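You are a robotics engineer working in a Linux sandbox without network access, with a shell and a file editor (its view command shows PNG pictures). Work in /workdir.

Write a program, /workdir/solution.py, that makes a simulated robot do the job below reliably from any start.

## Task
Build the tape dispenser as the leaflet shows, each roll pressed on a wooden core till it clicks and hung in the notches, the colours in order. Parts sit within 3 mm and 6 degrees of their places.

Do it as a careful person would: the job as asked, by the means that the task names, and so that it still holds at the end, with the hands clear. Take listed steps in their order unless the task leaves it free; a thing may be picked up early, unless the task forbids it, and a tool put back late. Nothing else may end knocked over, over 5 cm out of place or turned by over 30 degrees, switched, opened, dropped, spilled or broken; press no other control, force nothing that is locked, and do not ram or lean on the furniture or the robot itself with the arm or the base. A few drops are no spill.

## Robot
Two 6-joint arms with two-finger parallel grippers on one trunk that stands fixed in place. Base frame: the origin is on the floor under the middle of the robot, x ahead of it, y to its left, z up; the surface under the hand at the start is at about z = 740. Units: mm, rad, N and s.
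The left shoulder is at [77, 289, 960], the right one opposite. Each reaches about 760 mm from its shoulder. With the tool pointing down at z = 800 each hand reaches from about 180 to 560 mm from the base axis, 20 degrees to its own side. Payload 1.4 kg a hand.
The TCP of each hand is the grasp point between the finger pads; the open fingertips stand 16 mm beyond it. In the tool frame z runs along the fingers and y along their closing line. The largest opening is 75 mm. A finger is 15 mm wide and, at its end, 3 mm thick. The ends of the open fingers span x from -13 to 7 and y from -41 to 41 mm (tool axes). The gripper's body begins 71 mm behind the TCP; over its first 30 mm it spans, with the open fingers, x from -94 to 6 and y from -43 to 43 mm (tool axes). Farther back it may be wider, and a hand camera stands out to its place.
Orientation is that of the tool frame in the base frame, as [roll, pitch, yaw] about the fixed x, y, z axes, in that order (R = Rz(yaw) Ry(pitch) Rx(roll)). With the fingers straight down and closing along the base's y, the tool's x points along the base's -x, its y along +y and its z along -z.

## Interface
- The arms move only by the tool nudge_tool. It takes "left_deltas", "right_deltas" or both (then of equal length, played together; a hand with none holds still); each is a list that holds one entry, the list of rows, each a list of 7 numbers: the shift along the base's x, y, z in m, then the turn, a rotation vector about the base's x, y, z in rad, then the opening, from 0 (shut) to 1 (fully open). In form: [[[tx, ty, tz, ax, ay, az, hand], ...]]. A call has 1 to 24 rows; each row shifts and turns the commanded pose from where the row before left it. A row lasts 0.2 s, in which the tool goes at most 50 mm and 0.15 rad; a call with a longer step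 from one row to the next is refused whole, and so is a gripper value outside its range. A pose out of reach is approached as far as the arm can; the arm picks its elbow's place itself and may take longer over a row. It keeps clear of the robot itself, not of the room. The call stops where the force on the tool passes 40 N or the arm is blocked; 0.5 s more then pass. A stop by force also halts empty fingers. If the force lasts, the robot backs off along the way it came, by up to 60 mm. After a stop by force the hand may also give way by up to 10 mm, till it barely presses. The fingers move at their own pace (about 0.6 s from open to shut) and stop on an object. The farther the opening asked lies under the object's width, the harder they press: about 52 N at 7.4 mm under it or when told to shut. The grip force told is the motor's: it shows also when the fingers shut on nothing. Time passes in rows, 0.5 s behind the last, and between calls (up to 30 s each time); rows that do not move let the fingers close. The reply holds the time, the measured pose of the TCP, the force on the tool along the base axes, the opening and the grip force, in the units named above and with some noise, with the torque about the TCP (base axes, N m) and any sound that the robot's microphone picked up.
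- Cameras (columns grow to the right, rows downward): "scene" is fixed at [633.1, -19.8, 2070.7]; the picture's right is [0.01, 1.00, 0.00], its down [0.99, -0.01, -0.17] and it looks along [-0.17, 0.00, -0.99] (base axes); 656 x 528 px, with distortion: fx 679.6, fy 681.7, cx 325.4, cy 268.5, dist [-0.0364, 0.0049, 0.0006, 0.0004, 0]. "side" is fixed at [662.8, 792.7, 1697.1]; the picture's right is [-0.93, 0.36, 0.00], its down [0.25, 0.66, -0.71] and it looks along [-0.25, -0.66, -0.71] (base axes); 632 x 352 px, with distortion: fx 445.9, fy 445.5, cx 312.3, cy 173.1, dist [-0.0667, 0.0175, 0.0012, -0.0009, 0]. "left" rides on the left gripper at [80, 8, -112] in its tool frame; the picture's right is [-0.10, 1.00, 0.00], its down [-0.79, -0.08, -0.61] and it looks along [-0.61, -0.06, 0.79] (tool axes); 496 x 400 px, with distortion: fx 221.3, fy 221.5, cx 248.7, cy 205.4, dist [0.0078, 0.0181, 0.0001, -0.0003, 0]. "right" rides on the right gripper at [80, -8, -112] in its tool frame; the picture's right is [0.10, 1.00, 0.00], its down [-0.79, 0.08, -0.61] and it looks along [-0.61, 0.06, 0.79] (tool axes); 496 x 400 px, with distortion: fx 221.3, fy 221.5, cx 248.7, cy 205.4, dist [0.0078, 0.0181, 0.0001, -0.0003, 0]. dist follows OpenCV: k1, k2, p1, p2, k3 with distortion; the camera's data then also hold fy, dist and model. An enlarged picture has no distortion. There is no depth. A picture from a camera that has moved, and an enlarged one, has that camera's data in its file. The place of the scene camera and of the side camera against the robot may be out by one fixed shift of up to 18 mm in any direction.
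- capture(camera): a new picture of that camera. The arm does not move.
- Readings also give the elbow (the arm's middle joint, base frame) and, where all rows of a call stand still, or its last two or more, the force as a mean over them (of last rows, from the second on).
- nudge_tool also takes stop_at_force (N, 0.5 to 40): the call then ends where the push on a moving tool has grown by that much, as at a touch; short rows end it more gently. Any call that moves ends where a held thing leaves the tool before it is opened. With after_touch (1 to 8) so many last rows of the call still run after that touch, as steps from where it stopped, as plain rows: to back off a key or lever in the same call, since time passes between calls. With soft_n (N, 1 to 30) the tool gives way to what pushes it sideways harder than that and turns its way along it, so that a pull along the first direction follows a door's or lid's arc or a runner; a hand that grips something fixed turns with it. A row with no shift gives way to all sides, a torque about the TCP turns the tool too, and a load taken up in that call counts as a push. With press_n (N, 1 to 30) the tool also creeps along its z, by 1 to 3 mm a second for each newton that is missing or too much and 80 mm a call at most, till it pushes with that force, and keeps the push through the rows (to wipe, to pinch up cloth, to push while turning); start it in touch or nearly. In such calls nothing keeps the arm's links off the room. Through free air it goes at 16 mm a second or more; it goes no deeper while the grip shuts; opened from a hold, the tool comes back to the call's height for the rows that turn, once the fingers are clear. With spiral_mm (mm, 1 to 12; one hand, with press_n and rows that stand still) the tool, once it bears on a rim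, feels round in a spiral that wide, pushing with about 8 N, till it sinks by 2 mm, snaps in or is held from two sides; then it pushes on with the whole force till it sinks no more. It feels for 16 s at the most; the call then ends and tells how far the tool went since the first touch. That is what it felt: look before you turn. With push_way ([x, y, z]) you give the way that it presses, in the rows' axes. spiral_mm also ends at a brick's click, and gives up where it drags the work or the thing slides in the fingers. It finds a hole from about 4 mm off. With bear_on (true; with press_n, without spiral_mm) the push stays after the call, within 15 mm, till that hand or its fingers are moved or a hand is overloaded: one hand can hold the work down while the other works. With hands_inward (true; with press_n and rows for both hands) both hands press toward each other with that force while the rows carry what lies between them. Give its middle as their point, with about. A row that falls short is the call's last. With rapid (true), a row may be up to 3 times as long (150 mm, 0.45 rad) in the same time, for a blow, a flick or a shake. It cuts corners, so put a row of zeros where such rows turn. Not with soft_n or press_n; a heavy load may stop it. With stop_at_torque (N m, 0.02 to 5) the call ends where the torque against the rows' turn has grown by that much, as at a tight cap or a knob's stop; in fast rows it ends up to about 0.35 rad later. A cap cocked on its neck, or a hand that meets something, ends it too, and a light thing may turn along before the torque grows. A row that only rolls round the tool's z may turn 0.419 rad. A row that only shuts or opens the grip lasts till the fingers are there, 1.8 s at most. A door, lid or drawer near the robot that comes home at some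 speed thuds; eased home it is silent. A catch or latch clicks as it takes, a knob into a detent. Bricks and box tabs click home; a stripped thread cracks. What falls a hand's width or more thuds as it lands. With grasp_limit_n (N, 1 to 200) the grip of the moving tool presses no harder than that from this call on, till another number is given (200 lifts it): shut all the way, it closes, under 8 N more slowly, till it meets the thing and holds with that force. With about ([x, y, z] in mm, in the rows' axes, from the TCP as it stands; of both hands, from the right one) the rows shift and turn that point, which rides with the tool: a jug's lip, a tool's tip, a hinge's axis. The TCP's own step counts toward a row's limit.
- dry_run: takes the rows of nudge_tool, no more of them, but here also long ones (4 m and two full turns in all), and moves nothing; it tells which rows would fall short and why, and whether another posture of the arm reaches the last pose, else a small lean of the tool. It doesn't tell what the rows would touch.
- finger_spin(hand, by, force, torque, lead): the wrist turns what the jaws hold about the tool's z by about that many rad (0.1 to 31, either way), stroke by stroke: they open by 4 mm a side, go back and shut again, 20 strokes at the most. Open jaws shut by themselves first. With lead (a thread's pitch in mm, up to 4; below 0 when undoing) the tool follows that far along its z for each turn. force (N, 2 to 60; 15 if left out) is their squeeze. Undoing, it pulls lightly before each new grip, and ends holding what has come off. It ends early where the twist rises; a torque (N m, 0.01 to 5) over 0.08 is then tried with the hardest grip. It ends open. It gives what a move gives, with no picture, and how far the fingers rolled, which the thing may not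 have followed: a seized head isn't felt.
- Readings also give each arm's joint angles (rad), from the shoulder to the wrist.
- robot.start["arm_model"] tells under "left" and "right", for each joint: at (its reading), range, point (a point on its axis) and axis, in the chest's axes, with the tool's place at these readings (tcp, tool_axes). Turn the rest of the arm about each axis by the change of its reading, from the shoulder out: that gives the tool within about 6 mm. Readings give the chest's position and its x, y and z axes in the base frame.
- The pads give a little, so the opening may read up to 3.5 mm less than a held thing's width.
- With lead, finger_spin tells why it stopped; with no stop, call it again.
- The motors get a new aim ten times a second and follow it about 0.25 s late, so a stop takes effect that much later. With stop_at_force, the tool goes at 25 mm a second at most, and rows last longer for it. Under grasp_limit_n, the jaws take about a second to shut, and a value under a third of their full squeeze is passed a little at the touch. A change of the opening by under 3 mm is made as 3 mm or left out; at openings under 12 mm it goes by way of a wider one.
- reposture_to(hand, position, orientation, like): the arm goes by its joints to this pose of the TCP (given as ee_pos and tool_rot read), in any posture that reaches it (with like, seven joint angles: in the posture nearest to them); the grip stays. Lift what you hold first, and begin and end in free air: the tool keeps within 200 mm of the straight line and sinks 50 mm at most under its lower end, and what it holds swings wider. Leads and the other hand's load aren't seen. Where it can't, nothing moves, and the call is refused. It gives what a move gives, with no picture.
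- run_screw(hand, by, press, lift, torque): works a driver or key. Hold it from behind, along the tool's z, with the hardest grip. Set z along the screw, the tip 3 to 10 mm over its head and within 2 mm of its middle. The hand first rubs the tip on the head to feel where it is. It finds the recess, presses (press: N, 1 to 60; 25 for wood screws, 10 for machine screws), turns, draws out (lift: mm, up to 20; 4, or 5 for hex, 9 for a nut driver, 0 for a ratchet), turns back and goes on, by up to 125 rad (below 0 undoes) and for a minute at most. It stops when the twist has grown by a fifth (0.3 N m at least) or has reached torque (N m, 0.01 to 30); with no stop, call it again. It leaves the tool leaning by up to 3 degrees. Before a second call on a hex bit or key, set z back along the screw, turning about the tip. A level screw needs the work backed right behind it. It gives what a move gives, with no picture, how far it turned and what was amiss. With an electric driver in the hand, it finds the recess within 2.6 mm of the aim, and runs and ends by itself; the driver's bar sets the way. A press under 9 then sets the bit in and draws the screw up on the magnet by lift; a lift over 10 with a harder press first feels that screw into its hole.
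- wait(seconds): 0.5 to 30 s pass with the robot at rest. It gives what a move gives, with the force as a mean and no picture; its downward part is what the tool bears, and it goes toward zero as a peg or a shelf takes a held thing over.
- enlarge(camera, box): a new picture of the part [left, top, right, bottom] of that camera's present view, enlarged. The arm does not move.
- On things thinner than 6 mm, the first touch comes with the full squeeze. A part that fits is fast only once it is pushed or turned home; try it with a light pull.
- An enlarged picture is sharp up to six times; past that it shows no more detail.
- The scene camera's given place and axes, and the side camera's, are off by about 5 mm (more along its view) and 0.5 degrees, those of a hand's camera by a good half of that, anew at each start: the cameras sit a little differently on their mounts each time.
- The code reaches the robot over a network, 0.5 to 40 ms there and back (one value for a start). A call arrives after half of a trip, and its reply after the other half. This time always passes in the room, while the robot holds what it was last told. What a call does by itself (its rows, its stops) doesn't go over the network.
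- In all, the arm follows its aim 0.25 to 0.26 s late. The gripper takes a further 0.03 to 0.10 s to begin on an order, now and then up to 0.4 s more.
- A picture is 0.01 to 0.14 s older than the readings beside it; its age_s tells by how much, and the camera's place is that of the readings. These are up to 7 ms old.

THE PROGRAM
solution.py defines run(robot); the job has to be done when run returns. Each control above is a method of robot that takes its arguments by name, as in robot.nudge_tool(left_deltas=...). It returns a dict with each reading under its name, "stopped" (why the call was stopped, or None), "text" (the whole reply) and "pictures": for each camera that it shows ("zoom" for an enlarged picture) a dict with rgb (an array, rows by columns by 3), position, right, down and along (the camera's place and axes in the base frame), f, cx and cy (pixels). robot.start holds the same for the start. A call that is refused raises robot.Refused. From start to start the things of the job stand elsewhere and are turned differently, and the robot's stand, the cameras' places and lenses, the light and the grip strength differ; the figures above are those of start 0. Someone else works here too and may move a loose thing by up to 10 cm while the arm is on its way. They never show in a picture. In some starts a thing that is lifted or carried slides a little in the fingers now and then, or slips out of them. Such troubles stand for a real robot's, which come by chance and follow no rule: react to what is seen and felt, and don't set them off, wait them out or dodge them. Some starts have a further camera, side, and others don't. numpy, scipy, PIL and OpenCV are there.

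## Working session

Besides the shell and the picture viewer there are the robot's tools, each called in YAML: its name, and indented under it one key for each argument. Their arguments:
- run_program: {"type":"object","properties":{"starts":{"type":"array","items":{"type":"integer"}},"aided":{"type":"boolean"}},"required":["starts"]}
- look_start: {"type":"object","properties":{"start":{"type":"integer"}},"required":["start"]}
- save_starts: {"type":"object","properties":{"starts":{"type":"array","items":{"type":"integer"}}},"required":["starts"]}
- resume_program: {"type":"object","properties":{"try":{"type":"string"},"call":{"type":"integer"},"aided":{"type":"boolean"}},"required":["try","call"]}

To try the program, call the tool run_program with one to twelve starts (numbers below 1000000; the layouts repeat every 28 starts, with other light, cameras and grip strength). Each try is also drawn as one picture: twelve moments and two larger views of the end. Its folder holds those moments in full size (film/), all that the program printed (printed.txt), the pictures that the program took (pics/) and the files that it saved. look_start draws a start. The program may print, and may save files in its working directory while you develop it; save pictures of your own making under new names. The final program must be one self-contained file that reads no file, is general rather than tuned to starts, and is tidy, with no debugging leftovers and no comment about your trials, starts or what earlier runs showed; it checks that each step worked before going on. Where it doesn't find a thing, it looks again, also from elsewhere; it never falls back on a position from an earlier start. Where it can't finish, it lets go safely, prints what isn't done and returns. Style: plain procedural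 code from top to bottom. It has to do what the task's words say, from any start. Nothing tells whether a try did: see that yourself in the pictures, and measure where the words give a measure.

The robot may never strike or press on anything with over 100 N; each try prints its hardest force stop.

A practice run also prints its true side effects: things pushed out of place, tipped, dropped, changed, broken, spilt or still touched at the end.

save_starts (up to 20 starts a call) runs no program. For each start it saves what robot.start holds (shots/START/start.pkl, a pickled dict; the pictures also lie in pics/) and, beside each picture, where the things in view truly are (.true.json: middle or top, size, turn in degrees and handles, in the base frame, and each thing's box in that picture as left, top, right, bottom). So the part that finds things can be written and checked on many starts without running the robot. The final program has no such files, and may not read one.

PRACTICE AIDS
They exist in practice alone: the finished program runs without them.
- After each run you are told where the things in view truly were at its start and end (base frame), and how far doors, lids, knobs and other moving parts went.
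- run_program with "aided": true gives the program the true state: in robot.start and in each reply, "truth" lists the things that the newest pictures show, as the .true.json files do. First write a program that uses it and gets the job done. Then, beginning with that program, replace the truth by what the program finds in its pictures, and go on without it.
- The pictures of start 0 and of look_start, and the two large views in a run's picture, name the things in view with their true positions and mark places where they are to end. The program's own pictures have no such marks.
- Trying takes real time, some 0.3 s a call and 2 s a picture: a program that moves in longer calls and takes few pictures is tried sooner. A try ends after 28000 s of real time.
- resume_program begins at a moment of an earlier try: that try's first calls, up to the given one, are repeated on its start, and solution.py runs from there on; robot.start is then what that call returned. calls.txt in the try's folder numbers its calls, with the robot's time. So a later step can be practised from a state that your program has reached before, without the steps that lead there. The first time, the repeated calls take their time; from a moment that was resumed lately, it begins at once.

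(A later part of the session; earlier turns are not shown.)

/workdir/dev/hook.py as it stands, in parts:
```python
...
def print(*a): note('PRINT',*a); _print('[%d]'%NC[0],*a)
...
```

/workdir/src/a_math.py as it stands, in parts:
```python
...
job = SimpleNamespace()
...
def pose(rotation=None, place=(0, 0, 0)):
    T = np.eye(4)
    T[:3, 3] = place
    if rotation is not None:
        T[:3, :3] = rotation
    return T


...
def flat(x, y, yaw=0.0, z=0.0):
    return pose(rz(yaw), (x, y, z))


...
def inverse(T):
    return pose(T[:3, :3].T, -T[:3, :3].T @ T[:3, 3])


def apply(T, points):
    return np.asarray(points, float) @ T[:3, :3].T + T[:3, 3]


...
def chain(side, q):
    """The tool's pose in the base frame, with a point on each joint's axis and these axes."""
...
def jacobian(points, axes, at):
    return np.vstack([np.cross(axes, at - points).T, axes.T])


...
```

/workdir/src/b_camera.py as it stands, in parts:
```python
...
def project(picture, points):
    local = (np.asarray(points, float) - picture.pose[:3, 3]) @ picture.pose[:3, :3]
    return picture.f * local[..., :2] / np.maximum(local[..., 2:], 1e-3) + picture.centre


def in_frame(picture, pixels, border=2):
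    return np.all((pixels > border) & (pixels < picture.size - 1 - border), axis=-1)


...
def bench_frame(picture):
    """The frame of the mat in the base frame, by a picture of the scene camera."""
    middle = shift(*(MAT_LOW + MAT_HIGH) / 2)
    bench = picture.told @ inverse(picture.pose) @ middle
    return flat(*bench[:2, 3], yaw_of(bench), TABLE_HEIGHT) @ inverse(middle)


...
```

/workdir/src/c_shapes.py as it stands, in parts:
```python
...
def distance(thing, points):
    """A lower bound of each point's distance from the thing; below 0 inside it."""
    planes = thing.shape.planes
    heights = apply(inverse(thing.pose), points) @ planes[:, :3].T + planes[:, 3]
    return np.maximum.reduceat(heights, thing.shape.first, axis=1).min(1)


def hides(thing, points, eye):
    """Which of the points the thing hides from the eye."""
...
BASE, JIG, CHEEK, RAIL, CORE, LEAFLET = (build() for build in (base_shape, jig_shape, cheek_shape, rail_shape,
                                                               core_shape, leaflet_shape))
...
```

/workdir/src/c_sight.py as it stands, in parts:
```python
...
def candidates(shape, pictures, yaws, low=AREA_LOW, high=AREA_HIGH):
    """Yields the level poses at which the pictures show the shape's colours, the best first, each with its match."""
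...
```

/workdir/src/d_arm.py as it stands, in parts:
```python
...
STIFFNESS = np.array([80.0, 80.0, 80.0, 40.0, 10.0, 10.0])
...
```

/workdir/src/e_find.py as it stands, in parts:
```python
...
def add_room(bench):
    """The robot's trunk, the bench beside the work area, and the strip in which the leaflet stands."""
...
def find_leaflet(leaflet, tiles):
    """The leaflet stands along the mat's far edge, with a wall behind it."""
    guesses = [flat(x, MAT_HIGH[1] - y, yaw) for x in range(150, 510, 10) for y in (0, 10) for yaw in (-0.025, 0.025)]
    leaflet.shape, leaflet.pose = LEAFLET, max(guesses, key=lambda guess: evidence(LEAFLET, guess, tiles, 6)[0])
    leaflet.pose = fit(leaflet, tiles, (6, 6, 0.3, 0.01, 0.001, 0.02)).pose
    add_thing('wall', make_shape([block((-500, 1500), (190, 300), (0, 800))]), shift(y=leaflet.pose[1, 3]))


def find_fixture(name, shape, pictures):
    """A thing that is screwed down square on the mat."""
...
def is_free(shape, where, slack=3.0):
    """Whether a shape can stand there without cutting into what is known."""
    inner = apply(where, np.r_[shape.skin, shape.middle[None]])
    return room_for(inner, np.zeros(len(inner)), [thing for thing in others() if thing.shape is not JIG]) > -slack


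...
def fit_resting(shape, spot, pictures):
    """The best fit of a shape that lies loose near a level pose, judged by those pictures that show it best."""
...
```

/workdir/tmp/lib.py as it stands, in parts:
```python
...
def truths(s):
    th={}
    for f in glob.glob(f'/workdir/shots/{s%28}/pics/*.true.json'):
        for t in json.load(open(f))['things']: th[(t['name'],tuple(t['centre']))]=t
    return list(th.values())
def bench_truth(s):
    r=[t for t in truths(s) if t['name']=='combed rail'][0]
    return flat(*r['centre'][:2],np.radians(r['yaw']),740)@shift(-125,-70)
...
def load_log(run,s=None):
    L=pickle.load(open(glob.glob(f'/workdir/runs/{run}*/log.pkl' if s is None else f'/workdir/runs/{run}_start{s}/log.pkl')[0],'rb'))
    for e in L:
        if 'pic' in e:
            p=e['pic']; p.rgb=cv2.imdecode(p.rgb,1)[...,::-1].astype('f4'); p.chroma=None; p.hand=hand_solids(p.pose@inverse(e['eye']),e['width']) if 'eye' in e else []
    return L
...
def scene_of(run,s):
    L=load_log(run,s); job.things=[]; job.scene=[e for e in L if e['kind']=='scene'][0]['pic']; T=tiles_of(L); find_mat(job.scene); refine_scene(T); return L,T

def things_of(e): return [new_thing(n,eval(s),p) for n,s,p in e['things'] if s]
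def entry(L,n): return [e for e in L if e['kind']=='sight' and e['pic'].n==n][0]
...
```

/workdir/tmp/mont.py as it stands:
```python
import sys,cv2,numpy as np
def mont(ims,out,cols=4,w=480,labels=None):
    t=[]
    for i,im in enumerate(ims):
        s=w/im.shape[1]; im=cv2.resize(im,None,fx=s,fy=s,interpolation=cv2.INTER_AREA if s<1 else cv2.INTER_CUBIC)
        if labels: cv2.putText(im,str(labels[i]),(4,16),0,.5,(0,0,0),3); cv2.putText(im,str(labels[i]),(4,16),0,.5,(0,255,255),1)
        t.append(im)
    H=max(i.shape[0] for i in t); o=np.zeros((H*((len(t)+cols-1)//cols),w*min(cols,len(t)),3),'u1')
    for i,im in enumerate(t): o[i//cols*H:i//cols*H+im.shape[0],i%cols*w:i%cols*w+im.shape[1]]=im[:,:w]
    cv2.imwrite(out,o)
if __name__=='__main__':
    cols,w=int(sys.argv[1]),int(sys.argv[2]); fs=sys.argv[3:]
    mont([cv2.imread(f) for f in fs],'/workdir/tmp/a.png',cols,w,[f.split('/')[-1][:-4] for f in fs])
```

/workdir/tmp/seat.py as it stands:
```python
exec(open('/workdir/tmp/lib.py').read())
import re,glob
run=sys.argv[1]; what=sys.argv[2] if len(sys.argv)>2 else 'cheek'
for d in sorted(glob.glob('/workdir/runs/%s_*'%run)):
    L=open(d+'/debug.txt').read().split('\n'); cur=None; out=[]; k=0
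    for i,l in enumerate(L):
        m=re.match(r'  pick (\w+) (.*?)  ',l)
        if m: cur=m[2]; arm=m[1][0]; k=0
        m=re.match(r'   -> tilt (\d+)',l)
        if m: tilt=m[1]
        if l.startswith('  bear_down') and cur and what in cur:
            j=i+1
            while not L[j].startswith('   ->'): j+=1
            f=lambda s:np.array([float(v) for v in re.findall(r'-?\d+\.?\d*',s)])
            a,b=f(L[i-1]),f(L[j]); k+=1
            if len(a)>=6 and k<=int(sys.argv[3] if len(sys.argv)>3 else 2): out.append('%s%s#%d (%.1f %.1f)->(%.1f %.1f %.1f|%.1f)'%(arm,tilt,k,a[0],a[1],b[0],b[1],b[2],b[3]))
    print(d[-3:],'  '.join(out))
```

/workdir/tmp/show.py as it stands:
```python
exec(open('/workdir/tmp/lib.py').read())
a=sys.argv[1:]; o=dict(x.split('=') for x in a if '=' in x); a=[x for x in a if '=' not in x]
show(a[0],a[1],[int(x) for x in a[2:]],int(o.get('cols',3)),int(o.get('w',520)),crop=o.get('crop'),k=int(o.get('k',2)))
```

```bash
cd /workdir && cat > tmp/slides.py <<'E'
import re,glob,sys,numpy as np
for d in sorted(glob.glob('/workdir/runs/%s_*'%sys.argv[1])):
    L=open(d+'/debug.txt').read().split('\n'); out=[]; n=0; last=None
    for i,l in enumerate(L):
        if l.startswith('  pick'): n+=1; what=' '.join(l.split()[1:3])
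        m=re.match(r' *hold \[(.*?)\] ERR \[(.*?)\] tilt (\w+)/(.*)',l)
        if m:
            e=np.array(m[2].split(),float); t=abs(float(m[3])-float(m[4])) if m[3]!='None' else 0; t=min(t,abs(180-float(m[3])-float(m[4]))) if m[3]!='None' else 0
            if (np.linalg.norm(e)>float(sys.argv[2]) or t>4) and last!=n: out.append('L%d %s e%s t%.0f h[%s]'%(i+1,what,e.round(1),t,m[1])); last=n
    print(d[-3:],n,'picks;','; '.join(out))
E
python tmp/slides.py 028 3.5; python tmp/holds.py 028 | grep -v "^   "; cat > tmp/t1.py <<'E'
exec(open('/workdir/tmp/lib.py').read())
run,s='028',150
L,T=scene_of(run,s); bench=bench_frame(job.scene); lf=add_room(bench); find_leaflet(lf,T)
job.jig=find_fixture('jig',JIG,T); print(lf.pose[:3,3],job.jig.pose[:3,3])
I=inverse(bench_truth(s)); print([(t['name'],apply(I,t['centre']).round()) for t in truths(s) if 'core' in t['name']])
for k,(spot,m) in enumerate(candidates(CORE,T,[0.0])):
    if spot[0,3]>500: 
        inner=apply(spot,np.r_[CORE.skin,CORE.middle[None]]); print(k,spot[:2,3],round(m,2),is_free(CORE,spot,10),[(t.name,distance(t,inner).min().round()) for t in job.things if distance(t,inner).min()<0],fit_resting(CORE,spot,T).score)
E
python tmp/t1.py
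```

```text
145 13 picks; 
146 1 picks; 
148 10 picks; L254 right rail e[ 3.6 -0.2  0.1] t1 h[0.4 -0.0 -0.4 | -0.0 0.3 0.0]; L407 right core e[-0.3  0.1  3. ] t13 h[-0.5 0.0 3.1 | -0.0 -14.8 -0.0]
150 0 picks; 
154 16 picks; 
155 15 picks; 
158 14 picks; 
159 0 picks; 
160 13 picks; 
161 13 picks; 
162 15 picks; 
163 12 picks; 
cheek 183 kept score pct [0.41 0.49 0.63] gain [0.   0.02 0.06 0.08] move [0.93 2.72 4.65] err kept [1.19 1.96 3.  ] slid [1.61 2.88 5.31]
cheek_n 65 kept score pct [0.49 0.55 0.68] gain [0.   0.01 0.03 0.03] move [ 0.85  2.18 12.68] err kept [0.79 1.43 2.24] slid [ 1.07  2.73 12.6 ]
rail_n 59 kept score pct [0.68 0.71 0.78] gain [0.   0.01 0.03 0.04] move [1.2  2.4  4.53] err kept [0.79 1.79 3.36] slid [1.33 3.26 8.23]
roll 183 kept score pct [0.61 0.66 0.78] gain [0.   0.   0.01 0.02] move [0.36 0.93 1.8 ] err kept [0.49 1.02 2.03] slid [0.58 1.07 2.12]
roll_n 137 kept score pct [0.48 0.54 0.66] gain [0.   0.01 0.02 0.02] move [1.14 2.54 4.81] err kept [0.83 1.65 2.47] slid [1.08 2.71 3.99]
core_n 116 kept score pct [0.47 0.6  0.7 ] gain [0.   0.02 0.08 0.11] move [1.48 3.3  7.72] err kept [1.32 2.27 3.3 ] slid [2.16 3.56 6.8 ]
base 5 kept score pct [0.78 0.78 0.81] gain [0. 0. 0. 0.] move [0.32 0.71 0.81] err kept [0.78 1.1  1.17] slid [0.78 1.11 1.16]
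[314.88 260.79   0.07] [494.92 180.26   0.  ]
[('wooden core', array([653., 215.,  14.])), ('wooden core', array([336.,  76.,  14.])), ('wooden core', array([575., 224.,  14.])), ('wooden core', array([277.,  63.,  14.]))]
14 [585. 222.] 0.76 True [] 0.7203918003064228
19 [663. 213.] 0.7 True [] 0.7411283716317305
40 [564. 210.] 0.3 True [('jig', np.float64(-6.0))] 0.3015945961474408
42 [573. 243.] 0.27 True [] 0.31164042343484466
45 [651. 234.] 0.23 True [] 0.38883944176667257
46 [639. 213.] 0.23 True [] 0.5556823497810917
```

```bash
cd /workdir && cat tmp/t_plan.py | head -40; python - <<'E'
exec(open('/workdir/tmp/lib.py').read())
L=load_log('028',146); e=[e for e in L if e['kind']=='sight'][-1]
print([(n,p[:3,3].round().tolist()) for n,s,p in e['things']])
I=inverse(bench_truth(146)); print([(t['name'],apply(I,t['centre']).round().tolist()) for t in truths(146) if 'core' in t['name']])
E
grep -n -B8 -A3 "mishap: the green" runs/028_start162/debug.txt | head -50 | cut -c1-150
```

```text
exec(open('/workdir/tmp/lib.py').read())
def world(s):
    st=load_start(s); B=bench_truth(s); I=inverse(B)
    job.arms=[new_arm(n,st,B) for n in('left','right')]
    for a in job.arms: a.motors=np.array([-1.0,-0.3,1.6,1.45,np.pi/2,0.0])
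    lf=add_room(B); lf.shape=LEAFLET; lf.pose=flat(300,258)
    add_thing('wall', make_shape([block((-500, 1500), (190, 300), (0, 800))]), shift(y=258))
    job.jig=add_thing('jig',JIG,flat(494.4,180)); rack=add_thing('rack',RACK,flat(109.7,180.2)); h=add_thing('holder',HOLDER,flat(125,70))
    job.cheeks=[add_thing('cheek', CHEEK, rack.pose @ shift(x, 0, FLOOR), rack) for x in RACK_SLOTS]
    job.rail=add_thing('rail',RAIL,h.pose@shift(z=FLOOR),h); job.cores=[]; R={}
    for t in truths(s):
        c=apply(I,t['centre']); n=t['name']
        if 'base' in n: job.base=add_thing('base',BASE,flat(c[0],c[1],np.radians(t['yaw'])-yaw_of(B)))
        if 'core' in n:
            T=shift(*c)
            if t['tilt']:
                d=c[:2]-(494.4,180); k=np.argmax(np.abs(d)); w=np.zeros(3); w[k]=np.sign(d[k]); T=pose(turn(np.cross((0,0,1),w)*np.radians(t['tilt'])),c)
            job.cores.append(add_thing('core',CORE,T@shift(z=-14)))
        if 'roll' in n: R[n.split()[0]]=add_thing(n,ROLLS[n.split()[0]],flat(*c[:2]))
        if n=='leaflet': lf.pose=flat(c[0],c[1]-96)
    job.rolls=[R[c] for c in TAPES]; add_grips()
def tell(p):
    return '--' if p[1] is None else '%s%d/%.1f'%(p[1].name[0].upper(),np.degrees(np.arccos(-p[2].tool[2,2])),p[0])
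if __name__=='__main__':
  for s in [int(a) for a in sys.argv[1:]] or range(28):
    t0=time.time(); world(s); o=['%2d %4d (%d,%d) y%4d'%(s,np.degrees(yaw_of(bench_truth(s))),*job.base.pose[:2,3],np.degrees(yaw_of(job.base.pose)))]
    for c,x in list(zip(job.cheeks,SLOTS))[::-1]:
        g=[new_goal(job.base,shift(x,0,SLOT_FLOOR),8)]; o.append(tell(plan_pick(c,g))); c.pose=job.base.pose@g[0].pose
    g=[new_goal(job.base,shift(0,RAIL_SLOT,SLOT_FLOOR+RAIL_SEAT),15)]; o.append('rail '+tell(plan_pick(job.rail,g))); job.rail.pose=job.base.pose@g[0].pose
    o.append('cores')
    for c in job.cores:
        if c.pose[2,3]<6: o.append(tell(plan_pick(c,[new_goal(job.jig,shift(*h,7),5) for h in HOLES])))
    o.append('rolls')
    for c in job.rolls: o.append(tell(plan_pick(c,[new_goal(job.jig,shift(*h,13.5),16) for h in HOLES])))
    o.append('hang'); sp=new_thing('sp',SPOOLS['red'],np.eye(4))
    for x in(-43.5,43.5):
        g=[new_goal(job.base,shift(x,NOTCH,SLOT_FLOOR+v)@pose(ry(sd*np.pi/2))@shift(z=-14),30,.1*(v-46)) for v in(46,49,52) for sd in(1,-1)]
        o.append('/'.join('%.1f'%min(plan_placing(a,sp,gr,g)[0] for gr in sp.shape.grips) for a in job.arms))
    print(' '.join(o),'%.0fs'%(time.time()-t0))
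[('trunk', [257.0, -347.0, -740.0]), ('next bench', [655.0, 265.0, 0.0]), ('leaflet', [314.0, 263.0, 0.0]), ('wall', [0.0, 263.0, 0.0]), ('jig', [495.0, 180.0, 0.0]), ('rack', [110.0, 180.0, 0.0]), ('holder', [314.0, 212.0, 0.0]), ('cheek', [38.0, 180.0, 6.0]), ('cheek', [74.0, 180.0, 6.0]), ('cheek', [110.0, 180.0, 6.0]), ('cheek', [146.0, 180.0, 6.0]), ('cheek', [182.0, 180.0, 6.0]), ('rail', [314.0, 212.0, 6.0]), ('base', [318.0, 164.0, 38.0]), ('red roll', [338.0, 74.0, 0.0]), ('yellow roll', [449.0, 38.0, 0.0]), ('green roll', [631.0, 341.0, 0.0]), ('blue roll', [527.0, 23.0, 1.0]), ('core', [625.0, 183.0, -0.0]), ('core', [428.0, 128.0, 3.0]), ('core', [256.0, 22.0, -0.0]), ('core', [164.0, -4.0, -0.0])]
[('wooden core', [422.0, 127.0, 16.0]), ('wooden core', [256.0, 21.0, 14.0]), ('wooden core', [164.0, -4.0, 14.0]), ('wooden core', [626.0, 183.0, 14.0])]
500-  confirm right core jig  (call 403, t 730, real 1169)
501-    sight 404 right n=1897 jump [-0.8 0.5 -0.3 | 0.1 0.1 -0.0] tcp [533.6 143.5  80.5] w 40.8
502-      fit jig 0.87/231 [-0.0 0.0 0.0 | 0.0 -0.0 -0.0] +- [0.1 0.1 0. ] 
503-      fit core 0.71/128 [-0.6 0.2 -0.0 | -0.0 -0.0 0.0] +- [0.2 0.2 0.1] ERR [ 0.49 -0.78 -0.01] tilt 0/0.0
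504-  pick right green roll  (call 404, t 730, real 1170)
505-    sight 407 right n=838 jump [0.4 -0.1 0.1 | -0.0 -0.1 0.1] tcp [620.1  54.8  70. ] w 65.8
506-      fit green roll 0.00/0 [0.0 0.0 0.0 | 0.0 0.0 0.0] +- [2.5 2.5 0.1] ERR [ 0.02 -0.47  0.55] tilt 0/0.0
507-      fit green roll 0.00/0 [0.0 0.0 0.0 | 0.0 0.0 0.0] +- [12.5 12.5  0.1] ERR [ 0.02 -0.47  0.55] tilt 0/0.0
508:PRINT mishap: the green roll is not where it was
509-search   (call 415, t 741, real 1183)
510-press_roll green roll green  (call 415, t 741, real 1184)
511-stand_core green roll  (call 415, t 741, real 1184)
512-  pick right green roll  (call 415, t 741, real 1186)
513-    sight 419 right n=846 jump [0.1 -0.1 0.1 | -0.0 -0.0 -0.0] tcp [622.2  56.3  70.3] w 65.8
514-      fit green roll 0.00/0 [0.0 0.0 0.0 | 0.0 0.0 0.0] +- [2.5 2.5 0.1] ERR [-0.03 -0.51  0.49] tilt 0/0.0
515-      fit green roll 0.00/0 [0.0 0.0 0.0 | 0.0 0.0 0.0] +- [12.5 12.5  0.1] ERR [-0.03 -0.51  0.49] tilt 0/0.0
516:PRINT mishap: the green roll is not where it was
517-search   (call 427, t 759, real 1203)
518-press_roll green roll green  (call 427, t 759, real 1206)
519-stand_core green roll  (call 427, t 759, real 1206)
520-  pick right green roll  (call 427, t 759, real 1209)
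521-    sight 431 right n=825 jump [0.2 0.3 -0.0 | 0.0 -0.0 0.0] tcp [622.4  55.1  69.7] w 65.8
522-      fit green roll 0.00/0 [0.0 0.0 0.0 | 0.0 0.0 0.0] +- [2.5 2.5 0.1] ERR [-0.11 -0.49  0.5 ] tilt 0/0.0
523-      fit green roll 0.00/0 [0.0 0.0 0.0 | 0.0 0.0 0.0] +- [12.5 12.5  0.1] ERR [-0.11 -0.49  0.5 ] tilt 0/0.0
524:PRINT mishap: the green roll is not where it was
525-search   (call 439, t 778, real 1225)
526-press_roll green roll green  (call 439, t 778, real 1226)
527-stand_core green roll  (call 439, t 778, real 1226)
528-  pick right green roll  (call 439, t 778, real 1227)
529-    sight 443 right n=863 jump [0.1 0.3 0.1 | 0.0 -0.0 -0.0] tcp [621.3  57.1  70.8] w 65.8
530-      fit green roll 0.41/11 [0.1 -0.1 0.0 | 0.0 0.0 -0.0] +- [0.5 1.4 0.1] ERR [-0.04 -0.33  0.49] tilt 0/0.0
531-      fit green roll 0.41/11 [0.1 -0.1 0.0 | 0.0 0.0 -0.0] +- [0.5 1.8 0.1] ERR [-0.03 -0.31  0.49] tilt 0/0.0
532:PRINT mishap: the green roll is not where it was
533-PRINT not done: gave up
534-END call 443 t 789 real 1235 cpu 154
```

```bash
cd /workdir && python - <<'E'
exec(open('/workdir/tmp/lib.py').read())
L=load_log('028',162); e=entry(L,407); p=e['pic']; TH=things_of(e); r=[t for t in TH if t.name=='green roll'][0]
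pts=apply(r.pose,r.shape.skin); eye=p.pose[:3,3]; print(eye,(p.pose@inverse(e['eye'])).round(2))
for t in TH+p.hand:
    h=hides(t,pts,eye).mean()
    if h: print(t.name,h)
print(in_frame(p,project(p,pts)).mean())
E
python tmp/show.py 028 162 407 443 cols=2 w=500
```

```text
[652.57  34.84 199.19] [[  0.72  -0.64   0.25 620.06]
 [ -0.6   -0.77  -0.22  54.78]
 [  0.33   0.01  -0.94  69.99]
 [  0.     0.     0.     1.  ]]
trunk 1.0
green roll 0.4523809523809524
1.0
```

View /workdir/tmp/a.png

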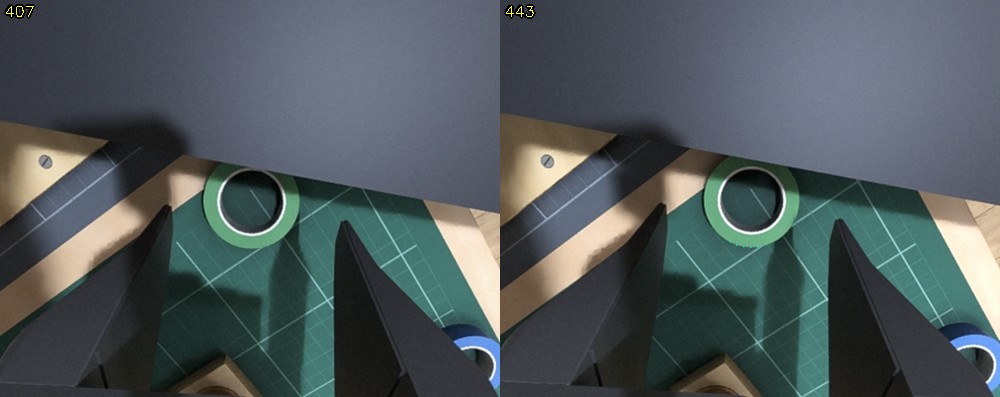

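```bash
cd /workdir && for s in 154 160 155; do grep -m1 -B7 -A6 "PRINT mishap" runs/028_start$s/debug.txt | cut -c1-150; echo; done; grep -m1 -B4 -A6 "PRINT mishap" runs/028_start162/debug.txt | cut -c1-150; grep -h "      send" runs/028_start*/debug.txt | grep -v "heard: snap" | cut -c1-200
```

```text
      fit rail 0.85/251 [0.2 0.2 -0.0 | -0.0 -0.1 0.1] +- [0.4 0.1 0.2] ERR [ 0.1   0.1  -0.17] tilt 0/0.2
press_roll red roll red  (call 250, t 475, real 819)
stand_core red roll  (call 250, t 475, real 819)
  pick right core  (call 250, t 475, real 825)
    sight 256 right n=1496 jump [1.1 0.2 -0.1 | 0.0 -0.1 0.0] tcp [466.1  10.4  76.4] w 50.3
      fit core 0.29/128 [-1.4 -5.6 -0.0 | 0.0 -0.0 0.0] +- [0.5 0.4 0.1] ERR [75.78 14.57 -0.27] tilt 0/0.0
      fit core 0.29/128 [-4.5 -6.4 0.0 | -0.0 -0.0 0.0] +- [0.5 0.3 0.1] ERR [78.84 15.29 -0.27] tilt 0/0.0
PRINT mishap: the core is not where it was
search   (call 264, t 506, real 853)
press_roll red roll red  (call 264, t 506, real 857)
stand_core red roll  (call 264, t 506, real 857)
  pick right core  (call 264, t 506, real 863)
    sight 268 right n=1316 jump [0.1 0.1 -0.1 | -0.0 -0.0 0.0] tcp [387.9   1.2  77.7] w 50.3
      fit core 0.80/126 [-0.3 0.0 0.0 | -0.0 -0.0 0.0] +- [0.2 0.2 0.1] ERR [ 0.52  0.15 -0.4 ] tilt 0/0.0

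      fit rail 0.80/188 [-0.3 0.2 0.0 | 0.0 -0.1 0.3] +- [0.5 0.1 0.2] ERR [-0.69 -0.16 -0.16] tilt 0/0.2
press_roll red roll red  (call 285, t 478, real 804)
stand_core red roll  (call 285, t 478, real 804)
  pick right red roll  (call 285, t 478, real 805)
    sight 289 right n=608 jump [-1.6 -1.5 -0.9 | -0.5 0.3 0.0] tcp [622.1 254.1  68. ] w 66.6
      fit red roll 0.21/246 [3.6 0.9 0.0 | -0.0 0.0 0.0] +- [0.4 0.8 0.1] ERR [-17.81 -47.74  -0.54] tilt 0/0.0
      fit red roll 0.23/243 [18.5 1.7 0.0 | 0.0 -0.0 -0.0] +- [0.3 0.6 0.1] ERR [-18.49 -32.84  -0.54] tilt 0/0.0
PRINT mishap: the red roll is not where it was
search   (call 296, t 492, real 820)
press_roll red roll red  (call 296, t 492, real 822)
stand_core red roll  (call 296, t 492, real 822)
  pick right red roll  (call 296, t 492, real 823)
    sight 299 right n=0 jump [-0.0 0.0 -0.0 | 0.0 -0.0 -0.0] tcp [656.7 337.6  69.8] w 66.6
      fit red roll 0.82/233 [0.8 -2.0 -0.3 | 0.0 -0.1 0.0] +- [0.9 0.2 1. ] ERR [2.1  0.94 0.17] tilt 0/0.1

stand_core red roll  (call 233, t 418, real 769)
  pick right core  (call 233, t 418, real 773)
    sight 240 right n=1839 jump [1.1 0.0 1.1 | -0.1 0.0 -0.1] tcp [383.5 207.   76.9] w 50.9
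      fit core 0.79/124 [-0.3 -0.1 0.0 | -0.0 -0.0 0.0] +- [0.2 0.2 0.1] ERR [ 0.08  0.17 -0.24] tilt 0/0.1
    sight 242 right n=1794 jump [0.3 -1.0 -0.1 | -0.1 -0.1 0.1] tcp [383.8 207.4  57.6] w 50.9
      fit core 0.80/124 [-0.1 -0.1 0.0 | -0.0 -0.0 0.0] +- [0.2 0.2 0.1] ERR [ 0.2   0.17 -0.24] tilt 0/0.1
      glide 3 q3 1.02 miss [2.2 -0.4 -4.0 | -0.0 -0.5 -0.1]
PRINT mishap: the fingers do not get round the core
press_roll red roll red  (call 250, t 458, real 803)
stand_core red roll  (call 250, t 458, real 803)
  pick right core  (call 250, t 458, real 809)
    sight 253 right n=1513 jump [1.1 -0.3 -0.2 | -0.1 -0.2 -0.0] tcp [382.7 207.8  75. ] w 50.9
      fit core 0.82/124 [-0.1 -0.2 -0.0 | -0.0 -0.0 0.0] +- [0.2 0.2 0.1] ERR [ 0.3   0.41 -0.24] tilt 0/0.1
    sight 255 right n=1386 jump [-0.1 -0.1 0.3 | -0.0 0.0 0.1] tcp [383.3 208.   57.7] w 50.9

  pick right base  (call 52, t 131, real 504)
    sight 55 right n=1521 jump [0.3 -0.3 1.3 | 0.0 0.1 -0.1] tcp [292.6 148.2  79. ] w 54.1
      fit base 0.30/799 [7.0 0.8 -0.0 | -0.0 0.0 -1.0] +- [0.1 0.5 0.1] ERR [-51.77 -22.83  -0.21] tilt 0/0.2
      fit base 0.37/769 [-21.6 -10.5 -0.0 | -0.0 -0.0 -0.0] +- [0.1 0.5 0.1] ERR [-60.03   6.85  -0.21] tilt 0/0.2
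PRINT mishap: the base is not where it was
search   (call 63, t 174, real 529)
place_base   (call 63, t 174, real 531)
  pick right base  (call 63, t 174, real 549)
    sight 67 right n=1906 jump [0.1 -0.8 0.8 | -0.1 0.0 -0.0] tcp [341.9 161.4  76. ] w 54.1
      fit base 0.85/794 [-0.1 -0.3 -0.0 | -0.0 0.0 0.0] +- [0.1 0.1 0.1] ERR [-0.22 -0.19 -0.23] tilt 0/0.2
    sight 69 right n=1731 jump [0.3 -0.3 -0.4 | -0.0 -0.1 0.0] tcp [343.1 164.1  53.9] w 54.1
      send 178 l lag [ 1 32 11 19  1 -1] F [ 0 -1  0] w 9.2 stopped in row 10 (left hand): the force on the tool passed its limit at 40 N (the readings are from after the stop); the commanded pose is 
```

```bash
cd /workdir && python tmp/seat.py 028 cheek 7 | cut -c1-420; python - <<'E'
import re,glob
for d in sorted(glob.glob('/workdir/runs/028_*')):
    L=open(d+'/debug.txt').read().split('\n'); o=[]; cur=None
    for i,l in enumerate(L):
        if re.match(r'(fit_part|stand_core|hang_roll)',l): cur=l.split()[0][0]+l.split()[1][0]; o.append([cur,0])
        if re.match(r'  pick \w+ \w+ roll',l) and o[-1][0][0]=='s': o.append(['p',0])
        if l.startswith('  line_up'): o[-1][1]+=1
    print(d[-3:],' '.join('%s%d'%tuple(x) for x in o))
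E
```

```text
145 l39#1 (0.3 0.1)->(0.3 0.9 -0.6|0.5)  l40#1 (-0.4 -0.3)->(-0.1 0.4 -1.3|0.3)  l45#1 (-0.4 -0.1)->(-0.2 0.5 -0.9|0.3)  l50#1 (0.0 -0.3)->(0.5 0.9 4.8|0.5)  l50#2 (0.4 -0.3)->(0.1 0.1 -0.4|0.1)  l50#1 (-0.2 0.7)->(-0.3 -0.1 -0.8|0.1)
146 
148 l39#1 (0.2 -0.1)->(-0.5 0.8 -1.0|0.4)  l40#1 (-0.5 0.6)->(0.9 -0.2 -0.4|0.1)  l45#1 (-0.1 0.4)->(0.3 0.5 -1.1|0.3)  l49#1 (-0.0 0.5)->(-0.4 0.3 -0.5|0.2)  l49#1 (0.1 -0.2)->(-0.1 -0.4 -0.1|-0.1)
150 
154 l39#1 (0.2 0.3)->(0.1 0.2 -1.2|0.3)  l40#1 (0.3 -0.5)->(0.3 0.1 -0.9|0.1)  l45#1 (-0.1 -0.4)->(0.8 0.5 -0.5|0.4)  l50#1 (-0.0 -0.7)->(0.2 -0.5 -0.4|0.0)  l49#1 (0.4 -0.6)->(-0.2 -0.4 -0.4|-0.1)
155 l39#1 (0.6 -0.0)->(-0.2 0.8 0.1|0.2)  l39#1 (0.4 0.6)->(0.3 -0.1 0.2|0.1)  l44#1 (0.1 -0.1)->(-0.2 0.5 -0.4|0.2)  l49#1 (-0.5 0.5)->(0.2 0.5 0.2|0.2)  l54#1 (-0.2 0.0)->(0.7 1.1 0.0|0.5)
158 l38#1 (-0.1 -0.5)->(-0.0 -0.5 6.2|-0.1)  l38#2 (-0.3 0.5)->(0.0 -0.4 5.9|0.2)  l38#3 (0.3 -0.3)->(-0.2 0.9 4.6|0.4)  l38#4 (0.4 -0.5)->(0.8 0.9 -0.5|0.3)  l39#1 (0.4 -0.3)->(0.7 0.9 -0.9|0.4)  l44#1 (-0.1 -0.5)->(-0.1 0.5 0.2|0.5)  l49#1 (-0.1 -0.4)->(0.0 0.6 -0.4|0.3)  l55#1 (-0.1 -0.3)->(0.5 0.9 0.5|0.1)
159 
160 l39#1 (0.2 -0.3)->(0.2 0.5 3.0|0.3)  l39#2 (0.3 -0.4)->(-0.3 0.7 -1.5|0.5)  l39#1 (0.4 -0.5)->(-0.6 -0.9 -0.6|-0.1)  l39#1 (-0.2 0.7)->(-0.5 -0.1 -0.5|0.1)  l44#1 (-0.2 0.7)->(0.2 2.0 5.7|0.6)  l44#2 (-0.5 -0.2)->(0.7 0.8 4.7|0.3)  l44#3 (-0.4 0.1)->(-0.4 -0.0 4.8|0.3)  l44#4 (-0.0 0.7)->(0.4 0.7 5.3|0.6)  l44#5 (-0.3 0.6)->(-0.2 1.0 0.7|0.4)  l49#1 (-0.2 0.7)->(0.5 -0.4 -0.2|0.1)
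161 l19#1 (0.2 -0.3)->(-0.2 -0.3 -0.2|0.1)  l19#1 (-0.4 -0.3)->(0.1 0.1 -0.4|-0.2)  l19#1 (0.1 -0.7)->(0.2 -0.5 -0.6|0.0)  l9#1 (0.1 0.3)->(-0.5 -0.5 0.1|-0.1)  l9#1 (0.3 1.0)->(0.2 -0.1 -0.4|0.0)
162 l39#1 (-0.0 -0.6)->(0.1 0.8 -1.0|0.2)  l40#1 (-0.2 -0.5)->(-0.5 0.1 -1.0|0.1)  l45#1 (0.2 0.5)->(-0.0 0.4 -1.0|0.1)  l50#1 (-0.1 0.3)->(-0.2 -0.3 -0.3|0.1)  l55#1 (0.1 -0.1)->(-0.1 1.3 5.3|0.9)  l55#2 (-0.3 -0.1)->(-0.0 0.2 0.2|0.2)
163 l39#1 (-0.3 -0.1)->(0.4 0.3 5.8|0.2)  l39#2 (-0.4 0.7)->(-0.0 1.3 -0.5|0.4)  l40#1 (0.5 0.4)->(-0.3 0.0 -1.1|0.1)  l45#1 (-0.3 0.7)->(0.9 0.6 -0.4|0.2)  l49#1 (0.2 -0.3)->(0.3 -0.3 -0.5|0.2)  l54#1 (0.3 -0.8)->(-0.2 -0.1 -0.2|0.1)
145 fc1 fc1 fc1 fc2 fc1 fr1 sr0 p1 hr1 sy1 p1 hy1 sg1 p1 hg1 sb1 p1 hb1
146 
148 fc1 fc1 fc1 fc1 fc1 fr1 sr1 p1 hr1 sy1 sy0
150 
154 fc1 fc1 fc1 fc1 fc1 fr3 sr0 sr1 p1 hr1 sy1 p1 hy1 sg1 p1 hg1 sb1 p1 hb1
155 fc1 fc1 fc1 fc1 fc1 fr2 sr0 sr1 p1 hr1 sy1 p1 hy1 sg1 p1 hg1 sb1 p1 hb1
158 fc4 fc1 fc1 fc1 fc1 fr1 sr1 p1 hr1 sy1 p1 hy1 sg1 p1 hg1 sb1 p1 hb1
159 
160 fc2 fc1 fc1 fc5 fc1 fr1 sr0 p0 sr0 p1 hr1 sy0 p1 hy1 sg1 p1 hg1 sb1 p1 hb1
161 fc1 fc1 fc1 fc1 fc1 fr4 sr0 p1 hr1 sy1 p1 hy1 sg2 p1 hg1 sb1 p1 hb1
162 fc1 fc1 fc1 fc1 fc2 fr1 sr0 p1 hr1 sy0 p1 hy1 sg1 p0 sg0 p0 sg0 p0 sg0 p0
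163 fc2 fc1 fc1 fc1 fc1 fr1 sr0 p1 hr1 sy0 p1 hy1 sg1 p1 hg1 sb1 p1 hb1
```

```bash
cd /workdir && grep -B12 -A8 "send 178 l" runs/028_start158/debug.txt | grep -v "fit cheek" | cut -c1-330; python tmp/seat.py 028 rail 7 | cut -c1-300
```

```text
    sight 173 left n=413 jump [-0.3 0.2 0.1 | 0.0 -0.0 0.0] tcp [326.4 181.8  60.6] w 9.2
      hold [-0.5 -0.0 1.5 | -0.0 -0.5 0.0] ERR [ 0.15 -0.55  1.47] tilt 0/0.4
      fit base 0.84/429 [-0.0 -0.0 0.0 | -0.0 0.0 -0.0] +- [0.1 0.2 0.1] ERR [ 0.31  0.67 -0.34] tilt 0/0.0
    sight 176 left n=438 jump [-0.3 -0.2 -0.3 | -0.0 0.0 0.0] tcp [327.1 179.2  57.1] w 9.2
      hold [-0.5 -0.0 1.5 | 0.0 -0.5 0.0] ERR [ 0.19 -0.44  0.71] tilt 1/0.1
      fit base 0.83/423 [0.0 0.0 -0.0 | -0.0 -0.0 -0.0] +- [0.1 0.2 0.1] ERR [ 0.32  0.7  -0.35] tilt 0/0.0
   -> [-0.1 -0.5 8.7 | -0.1 -0.0 0.1]
  bear_down left 3.0  (call 176, t 324, real 632)
      send 178 l lag [ 1 32 11 19  1 -1] F [ 0 -1  0] w 9.2 stopped in row 10 (left hand): the force on the tool passed its limit at 40 N (the readings are from after the stop); the commanded pose is now the me
   -> [-0.1 0.5 0.2 | 0.5 -0.1 0.1] F [ 0. -1.  0.]
  let_go left base  (call 178, t 328, real 637)
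  confirm left cheek base  (call 180, t 331, real 639)
    sight 181 left n=254 jump [0.2 0.2 0.3 | 0.0 -0.0 -0.0] tcp [326.2 179.6 100.7] w 20.1
      fit base 0.84/450 [0.0 -1.2 -0.0 | 0.0 -0.0 0.1] +- [0.1 0.2 0.1] ERR [-0.22  0.22 -0.37] tilt 0/0.0
fit_part cheek  (call 181, t 331, real 640)
  pick left cheek  (call 181, t 331, real 640)
145 r38#1 (0.2 -0.3)->(-0.3 -0.1 -0.1|-0.1)
146 
148 r38#1 (-0.4 0.4)->(-0.7 0.7 -0.5|0.0)
150 
154 l9#1 (-0.1 0.3)->(0.1 2.6 6.6|0.8)  l9#2 (0.3 -0.1)->(0.2 1.6 6.7|0.7)  l9#3 (-0.1 0.1)->(-0.3 0.2 -0.8|0.2)
155 l9#1 (-0.5 0.2)->(1.1 0.4 7.0|0.1)  l9#2 (0.0 0.0)->(0.4 -0.3 0.3|-0.1)
158 r43#1 (-0.4 -0.3)->(-0.0 0.4 0.2|0.2)
159 
160 r29#1 (0.3 0.0)->(-1.1 0.5 -0.0|0.1)
161 l9#1 (0.4 0.2)->(0.6 1.3 6.1|0.4)  l9#2 (-0.0 0.6)->(0.9 1.0 6.9|0.5)  l9#3 (0.4 0.4)->(0.3 1.7 7.3|0.6)  l9#4 (0.1 -0.5)->(0.3 0.1 -0.5|-0.0)
162 l20#1 (0.1 0.7)->(-0.2 -0.5 0.8|-0.0)
163 r39#1 (0.3 -0.6)->(-0.7 0.0 0.1|0.1)
```

```bash
cd /workdir && cat > tmp/seat2.py <<'E'
exec(open('/workdir/tmp/lib.py').read())
import re
run,what=sys.argv[1:3]
for s in sys.argv[3:]:
    d='/workdir/runs/%s_start%s'%(run,s); L=pickle.load(open(d+'/log.pkl','rb')); T=open(d+'/debug.txt').read().split('\n')
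    S={e['pic'].n:e for e in L if e['kind']=='sight'}; last=None
    for i,l in enumerate(T):
        m=re.match(r'    sight (\d+)',l)
        if m: last=S[int(m[1])]
        if l.startswith('  bear_down') and last['held'] and what in last['held']:
            j=i+1
            while not T[j].startswith('   ->'): j+=1
            tr=last['truth']; tr=tr['things'] if isinstance(tr,dict) else tr
            b=[q for q in tr if 'base' in q['name']][0]; I=inverse(flat(*b['centre'][:2],np.radians(b['yaw']),740))
            tool=last['pic'].pose@inverse(last['eye']); est=[p for n,_,p in last['things'] if n=='base'][0]
            c=apply(inverse(est),tool[:3,3]); q=min([q for q in tr if what in q['name']],key=lambda q:np.linalg.norm(apply(I,q['centre'])-c))
            o='%s %d true %s yaw %.1f tilt %s  est %s => %s'%(s,last['pic'].n,apply(I,q['centre']).round(1),(q['yaw']-b['yaw']+90)%180-90,q['tilt'],T[i-1][6:],T[j][6:])
            if what=='rail': o+=' ch y %s'%np.array([apply(I,k['centre'])[1] for k in tr if 'cheek' in k['name']]).round(1)
            print(o)
E
python tmp/seat2.py 028 rail 154 155 161 163; python tmp/seat2.py 028 cheek 158 160;  python - <<'E'
import pickle
L=pickle.load(open('/workdir/runs/028_start154/log.pkl','rb')); e=[e for e in L if e['kind']=='sight' and e['held']=='rail'][-1]; print(e['truth'] if isinstance(e['truth'],list) and 0 else (e['truth']['things'] if isinstance(e['truth'],dict) else e['truth'])[0])
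E
```

```text
154 221 true [  0.  -32.5  64. ] yaw 0.0 tilt 0  est [-0.1 0.3 18.6 | 0.2 0.1 0.1] => [0.1 2.6 6.6 | 0.8 0.0 0.1] F [ 2. -3.  7.] ch y [1.4 0.7 0.7 0.7 0. ]
154 231 true [  0.7 -33.2  64. ] yaw 0.0 tilt 0  est [0.3 -0.1 18.4 | 0.0 -0.0 0.1] => [0.2 1.6 6.7 | 0.7 0.0 0.0] F [-3.  3.  7.] ch y [0.  0.7 0.7 0.7 0. ]
154 246 true [  1.4 -32.5  64. ] yaw 0.0 tilt 0  est [-0.1 0.1 18.6 | 0.2 0.0 0.1] => [-0.3 0.2 -0.8 | 0.2 -0.0 0.1] F [-1.  1.  5.] ch y [0.  0.7 0.  0.7 0. ]
155 221 true [ -1.9 -33.5  63. ] yaw 0.0 tilt 0  est [-0.5 0.2 18.0 | 0.1 0.0 0.1] => [1.1 0.4 7.0 | 0.1 -0.1 -0.0] F [0. 1. 9.] ch y [-0.1 -0.6  0.  -0.4 -1. ]
155 229 true [ -1.9 -33.5  64. ] yaw 0.0 tilt 0  est [0.0 0.0 18.5 | 0.0 0.1 -0.1] => [0.4 -0.3 0.3 | -0.1 -0.2 -0.1] F [-1. -0.  5.] ch y [-0.1 -0.6 -1.  -0.6 -0. ]
161 255 true [  0.2 -33.   64. ] yaw 0.0 tilt 0  est [0.4 0.2 17.9 | -0.1 0.0 0.1] => [0.6 1.3 6.1 | 0.4 -0.1 0.1] F [-2.  2.  6.] ch y [-1. -1. -1. -1. -1.]
161 265 true [ -0.8 -33.   66. ] yaw -1.0 tilt 0  est [-0.0 0.6 19.4 | 0.0 0.0 0.0] => [0.9 1.0 6.9 | 0.5 -0.0 -0.1] F [-3.  3.  6.] ch y [-1. -1. -1. -1. -1.]
161 279 true [  1.2 -33.   66. ] yaw -1.0 tilt 0  est [0.4 0.4 19.6 | 0.4 -0.2 -0.1] => [0.3 1.7 7.3 | 0.6 -0.0 -0.2] F [-0.  0.  8.] ch y [-1. -1. -1. -1. -1.]
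161 291 true [ -1.8 -34.1  65. ] yaw -1.0 tilt 0  est [0.1 -0.5 18.3 | -0.1 0.1 -0.2] => [0.3 0.1 -0.5 | -0.0 -0.2 -0.0] F [ 1. -1.  5.] ch y [-1. -1. -1. -1. -1.]
163 228 true [  0.9 -34.4  62. ] yaw 0.0 tilt 0  est [0.3 -0.6 16.9 | -0.2 -0.2 0.0] => [-0.7 0.0 0.1 | 0.1 0.2 0.1] F [-0. -1.  8.] ch y [ 0.3 -0.3  0.  -0.5 -0.3]
158 77 true [57.5 -2.1 45. ] yaw 0.0 tilt 1  est [-0.1 -0.5 9.4 | -0.1 -0.0 0.1] => [-0.0 -0.5 6.2 | -0.1 -0.0 -0.0] F [0. 1. 9.]
158 87 true [57.5 -2.1 47. ] yaw 0.0 tilt 1  est [-0.3 0.5 11.6 | 0.1 -0.1 0.1] => [0.0 -0.4 5.9 | 0.2 0.0 -0.0] F [ 0. -1.  9.]
158 97 true [59.6 -1.6 45. ] yaw 0.0 tilt 1  est [0.3 -0.3 10.1 | -0.1 -0.0 -0.1] => [-0.2 0.9 4.6 | 0.4 0.2 -0.0] F [ 1. -1.  5.]
158 117 true [57.5 -2.1 44. ] yaw -1.0 tilt 1  est [0.4 -0.5 9.3 | 0.0 0.1 -0.0] => [0.8 0.9 -0.5 | 0.3 -0.1 -0.1] F [-2.  2.  5.]
158 142 true [29.1 -0.9 45. ] yaw 1.0 tilt 0  est [0.4 -0.3 10.0 | 0.3 0.2 0.2] => [0.7 0.9 -0.9 | 0.4 -0.1 -0.0] F [-1. -0.  5.]
158 176 true [-0.1 -1.4 43. ] yaw 0.0 tilt 1  est [-0.1 -0.5 8.7 | -0.1 -0.0 0.1] => [-0.1 0.5 0.2 | 0.5 -0.1 0.1] F [ 0. -1.  0.]
158 200 true [-30.1  -2.5  45. ] yaw 0.0 tilt 1  est [-0.1 -0.4 10.5 | -0.1 0.1 0.0] => [0.0 0.6 -0.4 | 0.3 -0.0 -0.1] F [ 1. -0.  7.]
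158 221 true [-58.4  -1.   45. ] yaw 0.0 tilt 0  est [-0.1 -0.3 10.9 | -0.0 -0.0 -0.1] => [0.5 0.9 0.5 | 0.1 0.2 -0.1] F [-2.  2.  5.]
160 73 true [57.9 -2.4 45. ] yaw 0.0 tilt 1  est [0.2 -0.3 10.5 | 0.0 0.0 -0.1] => [0.2 0.5 3.0 | 0.3 0.1 -0.1] F [-1.  2.  4.]
160 83 true [58.6 -3.1 44. ] yaw 0.0 tilt 1  est [0.3 -0.4 8.6 | -0.2 0.2 -0.0] => [-0.3 0.7 -1.5 | 0.5 -0.0 -0.0] F [ 1. -2.  5.]
160 105 true [29.7  0.  42. ] yaw 1.0 tilt 1  est [0.4 -0.5 8.1 | -0.2 0.0 -0.0] => [-0.6 -0.9 -0.6 | -0.1 0.0 0.0] F [-1.  1.  7.]
160 133 true [-0.7  0.7 46. ] yaw 0.0 tilt 0  est [-0.2 0.7 11.9 | 0.2 0.1 -0.1] => [-0.5 -0.1 -0.5 | 0.1 0.1 -0.0] F [-0.  1.  6.]
160 155 true [-29.7   1.9  44. ] yaw 0.0 tilt 1  est [-0.2 0.7 10.8 | -0.2 -0.1 0.1] => [0.2 2.0 5.7 | 0.6 -0.1 -0.0] F [-2.  2.  7.]
160 170 true [-29.   -0.7  44. ] yaw 1.0 tilt 1  est [-0.5 -0.2 10.0 | -0.2 -0.0 0.0] => [0.7 0.8 4.7 | 0.3 -0.0 -0.1] F [-2.  2.  8.]
160 198 true [-29.    1.2  45. ] yaw 0.0 tilt 1  est [-0.4 0.1 11.2 | 0.1 0.0 -0.0] => [-0.4 -0.0 4.8 | 0.3 0.1 -0.1] F [-4.  4.  7.]
160 221 true [-30.4   1.2  45. ] yaw 0.0 tilt 1  est [-0.0 0.7 11.2 | 0.3 0.1 -0.2] => [0.4 0.7 5.3 | 0.6 -0.2 -0.0] F [-4.  4.  7.]
160 233 true [-29.7  -0.9  45. ] yaw 0.0 tilt 1  est [-0.3 0.6 11.2 | 0.1 0.0 0.1] => [-0.2 1.0 0.7 | 0.4 -0.0 0.0] F [ 1. -1.  6.]
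160 255 true [-58.7   0.3  44. ] yaw 0.0 tilt 0  est [-0.2 0.7 10.0 | -0.0 0.1 0.2] => [0.5 -0.4 -0.2 | 0.1 -0.2 -0.2] F [-0.  0.  7.]
{'name': 'dispenser base', 'centre': [461.0, -59.0, 748.0], 'size': [150.0, 101.0, 16.0], 'yaw': -135.0, 'tilt': 0, 'foot_top_z': [740.0, 756.0]}
```

```bash
cd /workdir && cat > tmp/t1.py <<'E'
exec(open('/workdir/tmp/lib.py').read())
import re
for run,s in (('028',154),('028',161),('028',160),('028',158),('027',116),('027',113),('027',129),('028',162)):
    d='/workdir/runs/%s_start%s'%(run,s); L=pickle.load(open(d+'/log.pkl','rb')); T=open(d+'/debug.txt').read().split('\n')
    S={e['n']:e for e in L if e['kind']=='send'}; B=bench_truth(s); o=[]
    for i,l in enumerate(T):
        m=re.match(r'  bear_down (\w+) (\S+) .*call (\d+)',l)
        if m and m[2]=='3.0':
            j=i+1
            while not T[j].startswith('   ->'): j+=1
            f=lambda s:np.array([float(v) for v in re.findall(r'-?\d+\.?\d*',s)]); a,b=f(T[i-1]),f(T[j])
            if b[2]>3:
                e=S[min(n for n in S if n>int(m[3]))]; tool,joints,axes=chain(1 if m[1]=='left' else -1,e['motors'])
                J=jacobian(joints,axes,tool[:3,3]-(0,0,25))[:3]; g=J@(J[2]/STIFFNESS); g=g@B[:3,:3]
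                o.append('t%d %s obs %s'%(np.degrees(np.arccos(-tool[2,2])),g[:2]/g[2],(b[:2]-a[:2])/b[2]))
    print(s,' | '.join(o[:4]))
E
python tmp/t1.py
```

```text
154 t8 [0.08 0.55] obs [0.03 0.35] | t8 [0.08 0.55] obs [-0.01  0.25]
161 t9 [0.25 0.55] obs [0.03 0.18] | t9 [0.25 0.56] obs [0.13 0.06] | t9 [0.25 0.56] obs [-0.01  0.18]
160 t47 [-0.    0.63] obs [0.07 0.23] | t47 [-0.    0.63] obs [0.26 0.21] | t47 [-0.    0.63] obs [ 0.   -0.02] | t47 [-0.01  0.63] obs [0.08 0.  ]
158 t37 [-0.04  0.68] obs [0.02 0.  ] | t37 [-0.04  0.68] obs [ 0.05 -0.15] | t37 [-0.04  0.68] obs [-0.11  0.26]
116 t58 [-0.08  0.62] obs [-0.07  0.46] | t58 [-0.08  0.62] obs [-0.12  0.58] | t58 [-0.08  0.62] obs [-0.08  0.84] | t58 [-0.08  0.61] obs [-0.09  0.6 ]
113 t50 [0.06 0.49] obs [0.2  0.58] | t50 [0.06 0.49] obs [0.08 0.34] | t50 [0.06 0.49] obs [0.1  0.28] | t50 [0.05 0.49] obs [0.06 0.11]
129 t49 [0.05 0.67] obs [0.   0.41] | t49 [0.05 0.67] obs [-0.06  0.06] | t54 [0.02 0.65] obs [0.07 0.59] | t54 [0.02 0.65] obs [0.05 0.45]
162 t56 [-0.1   0.64] obs [-0.04  0.26]
```

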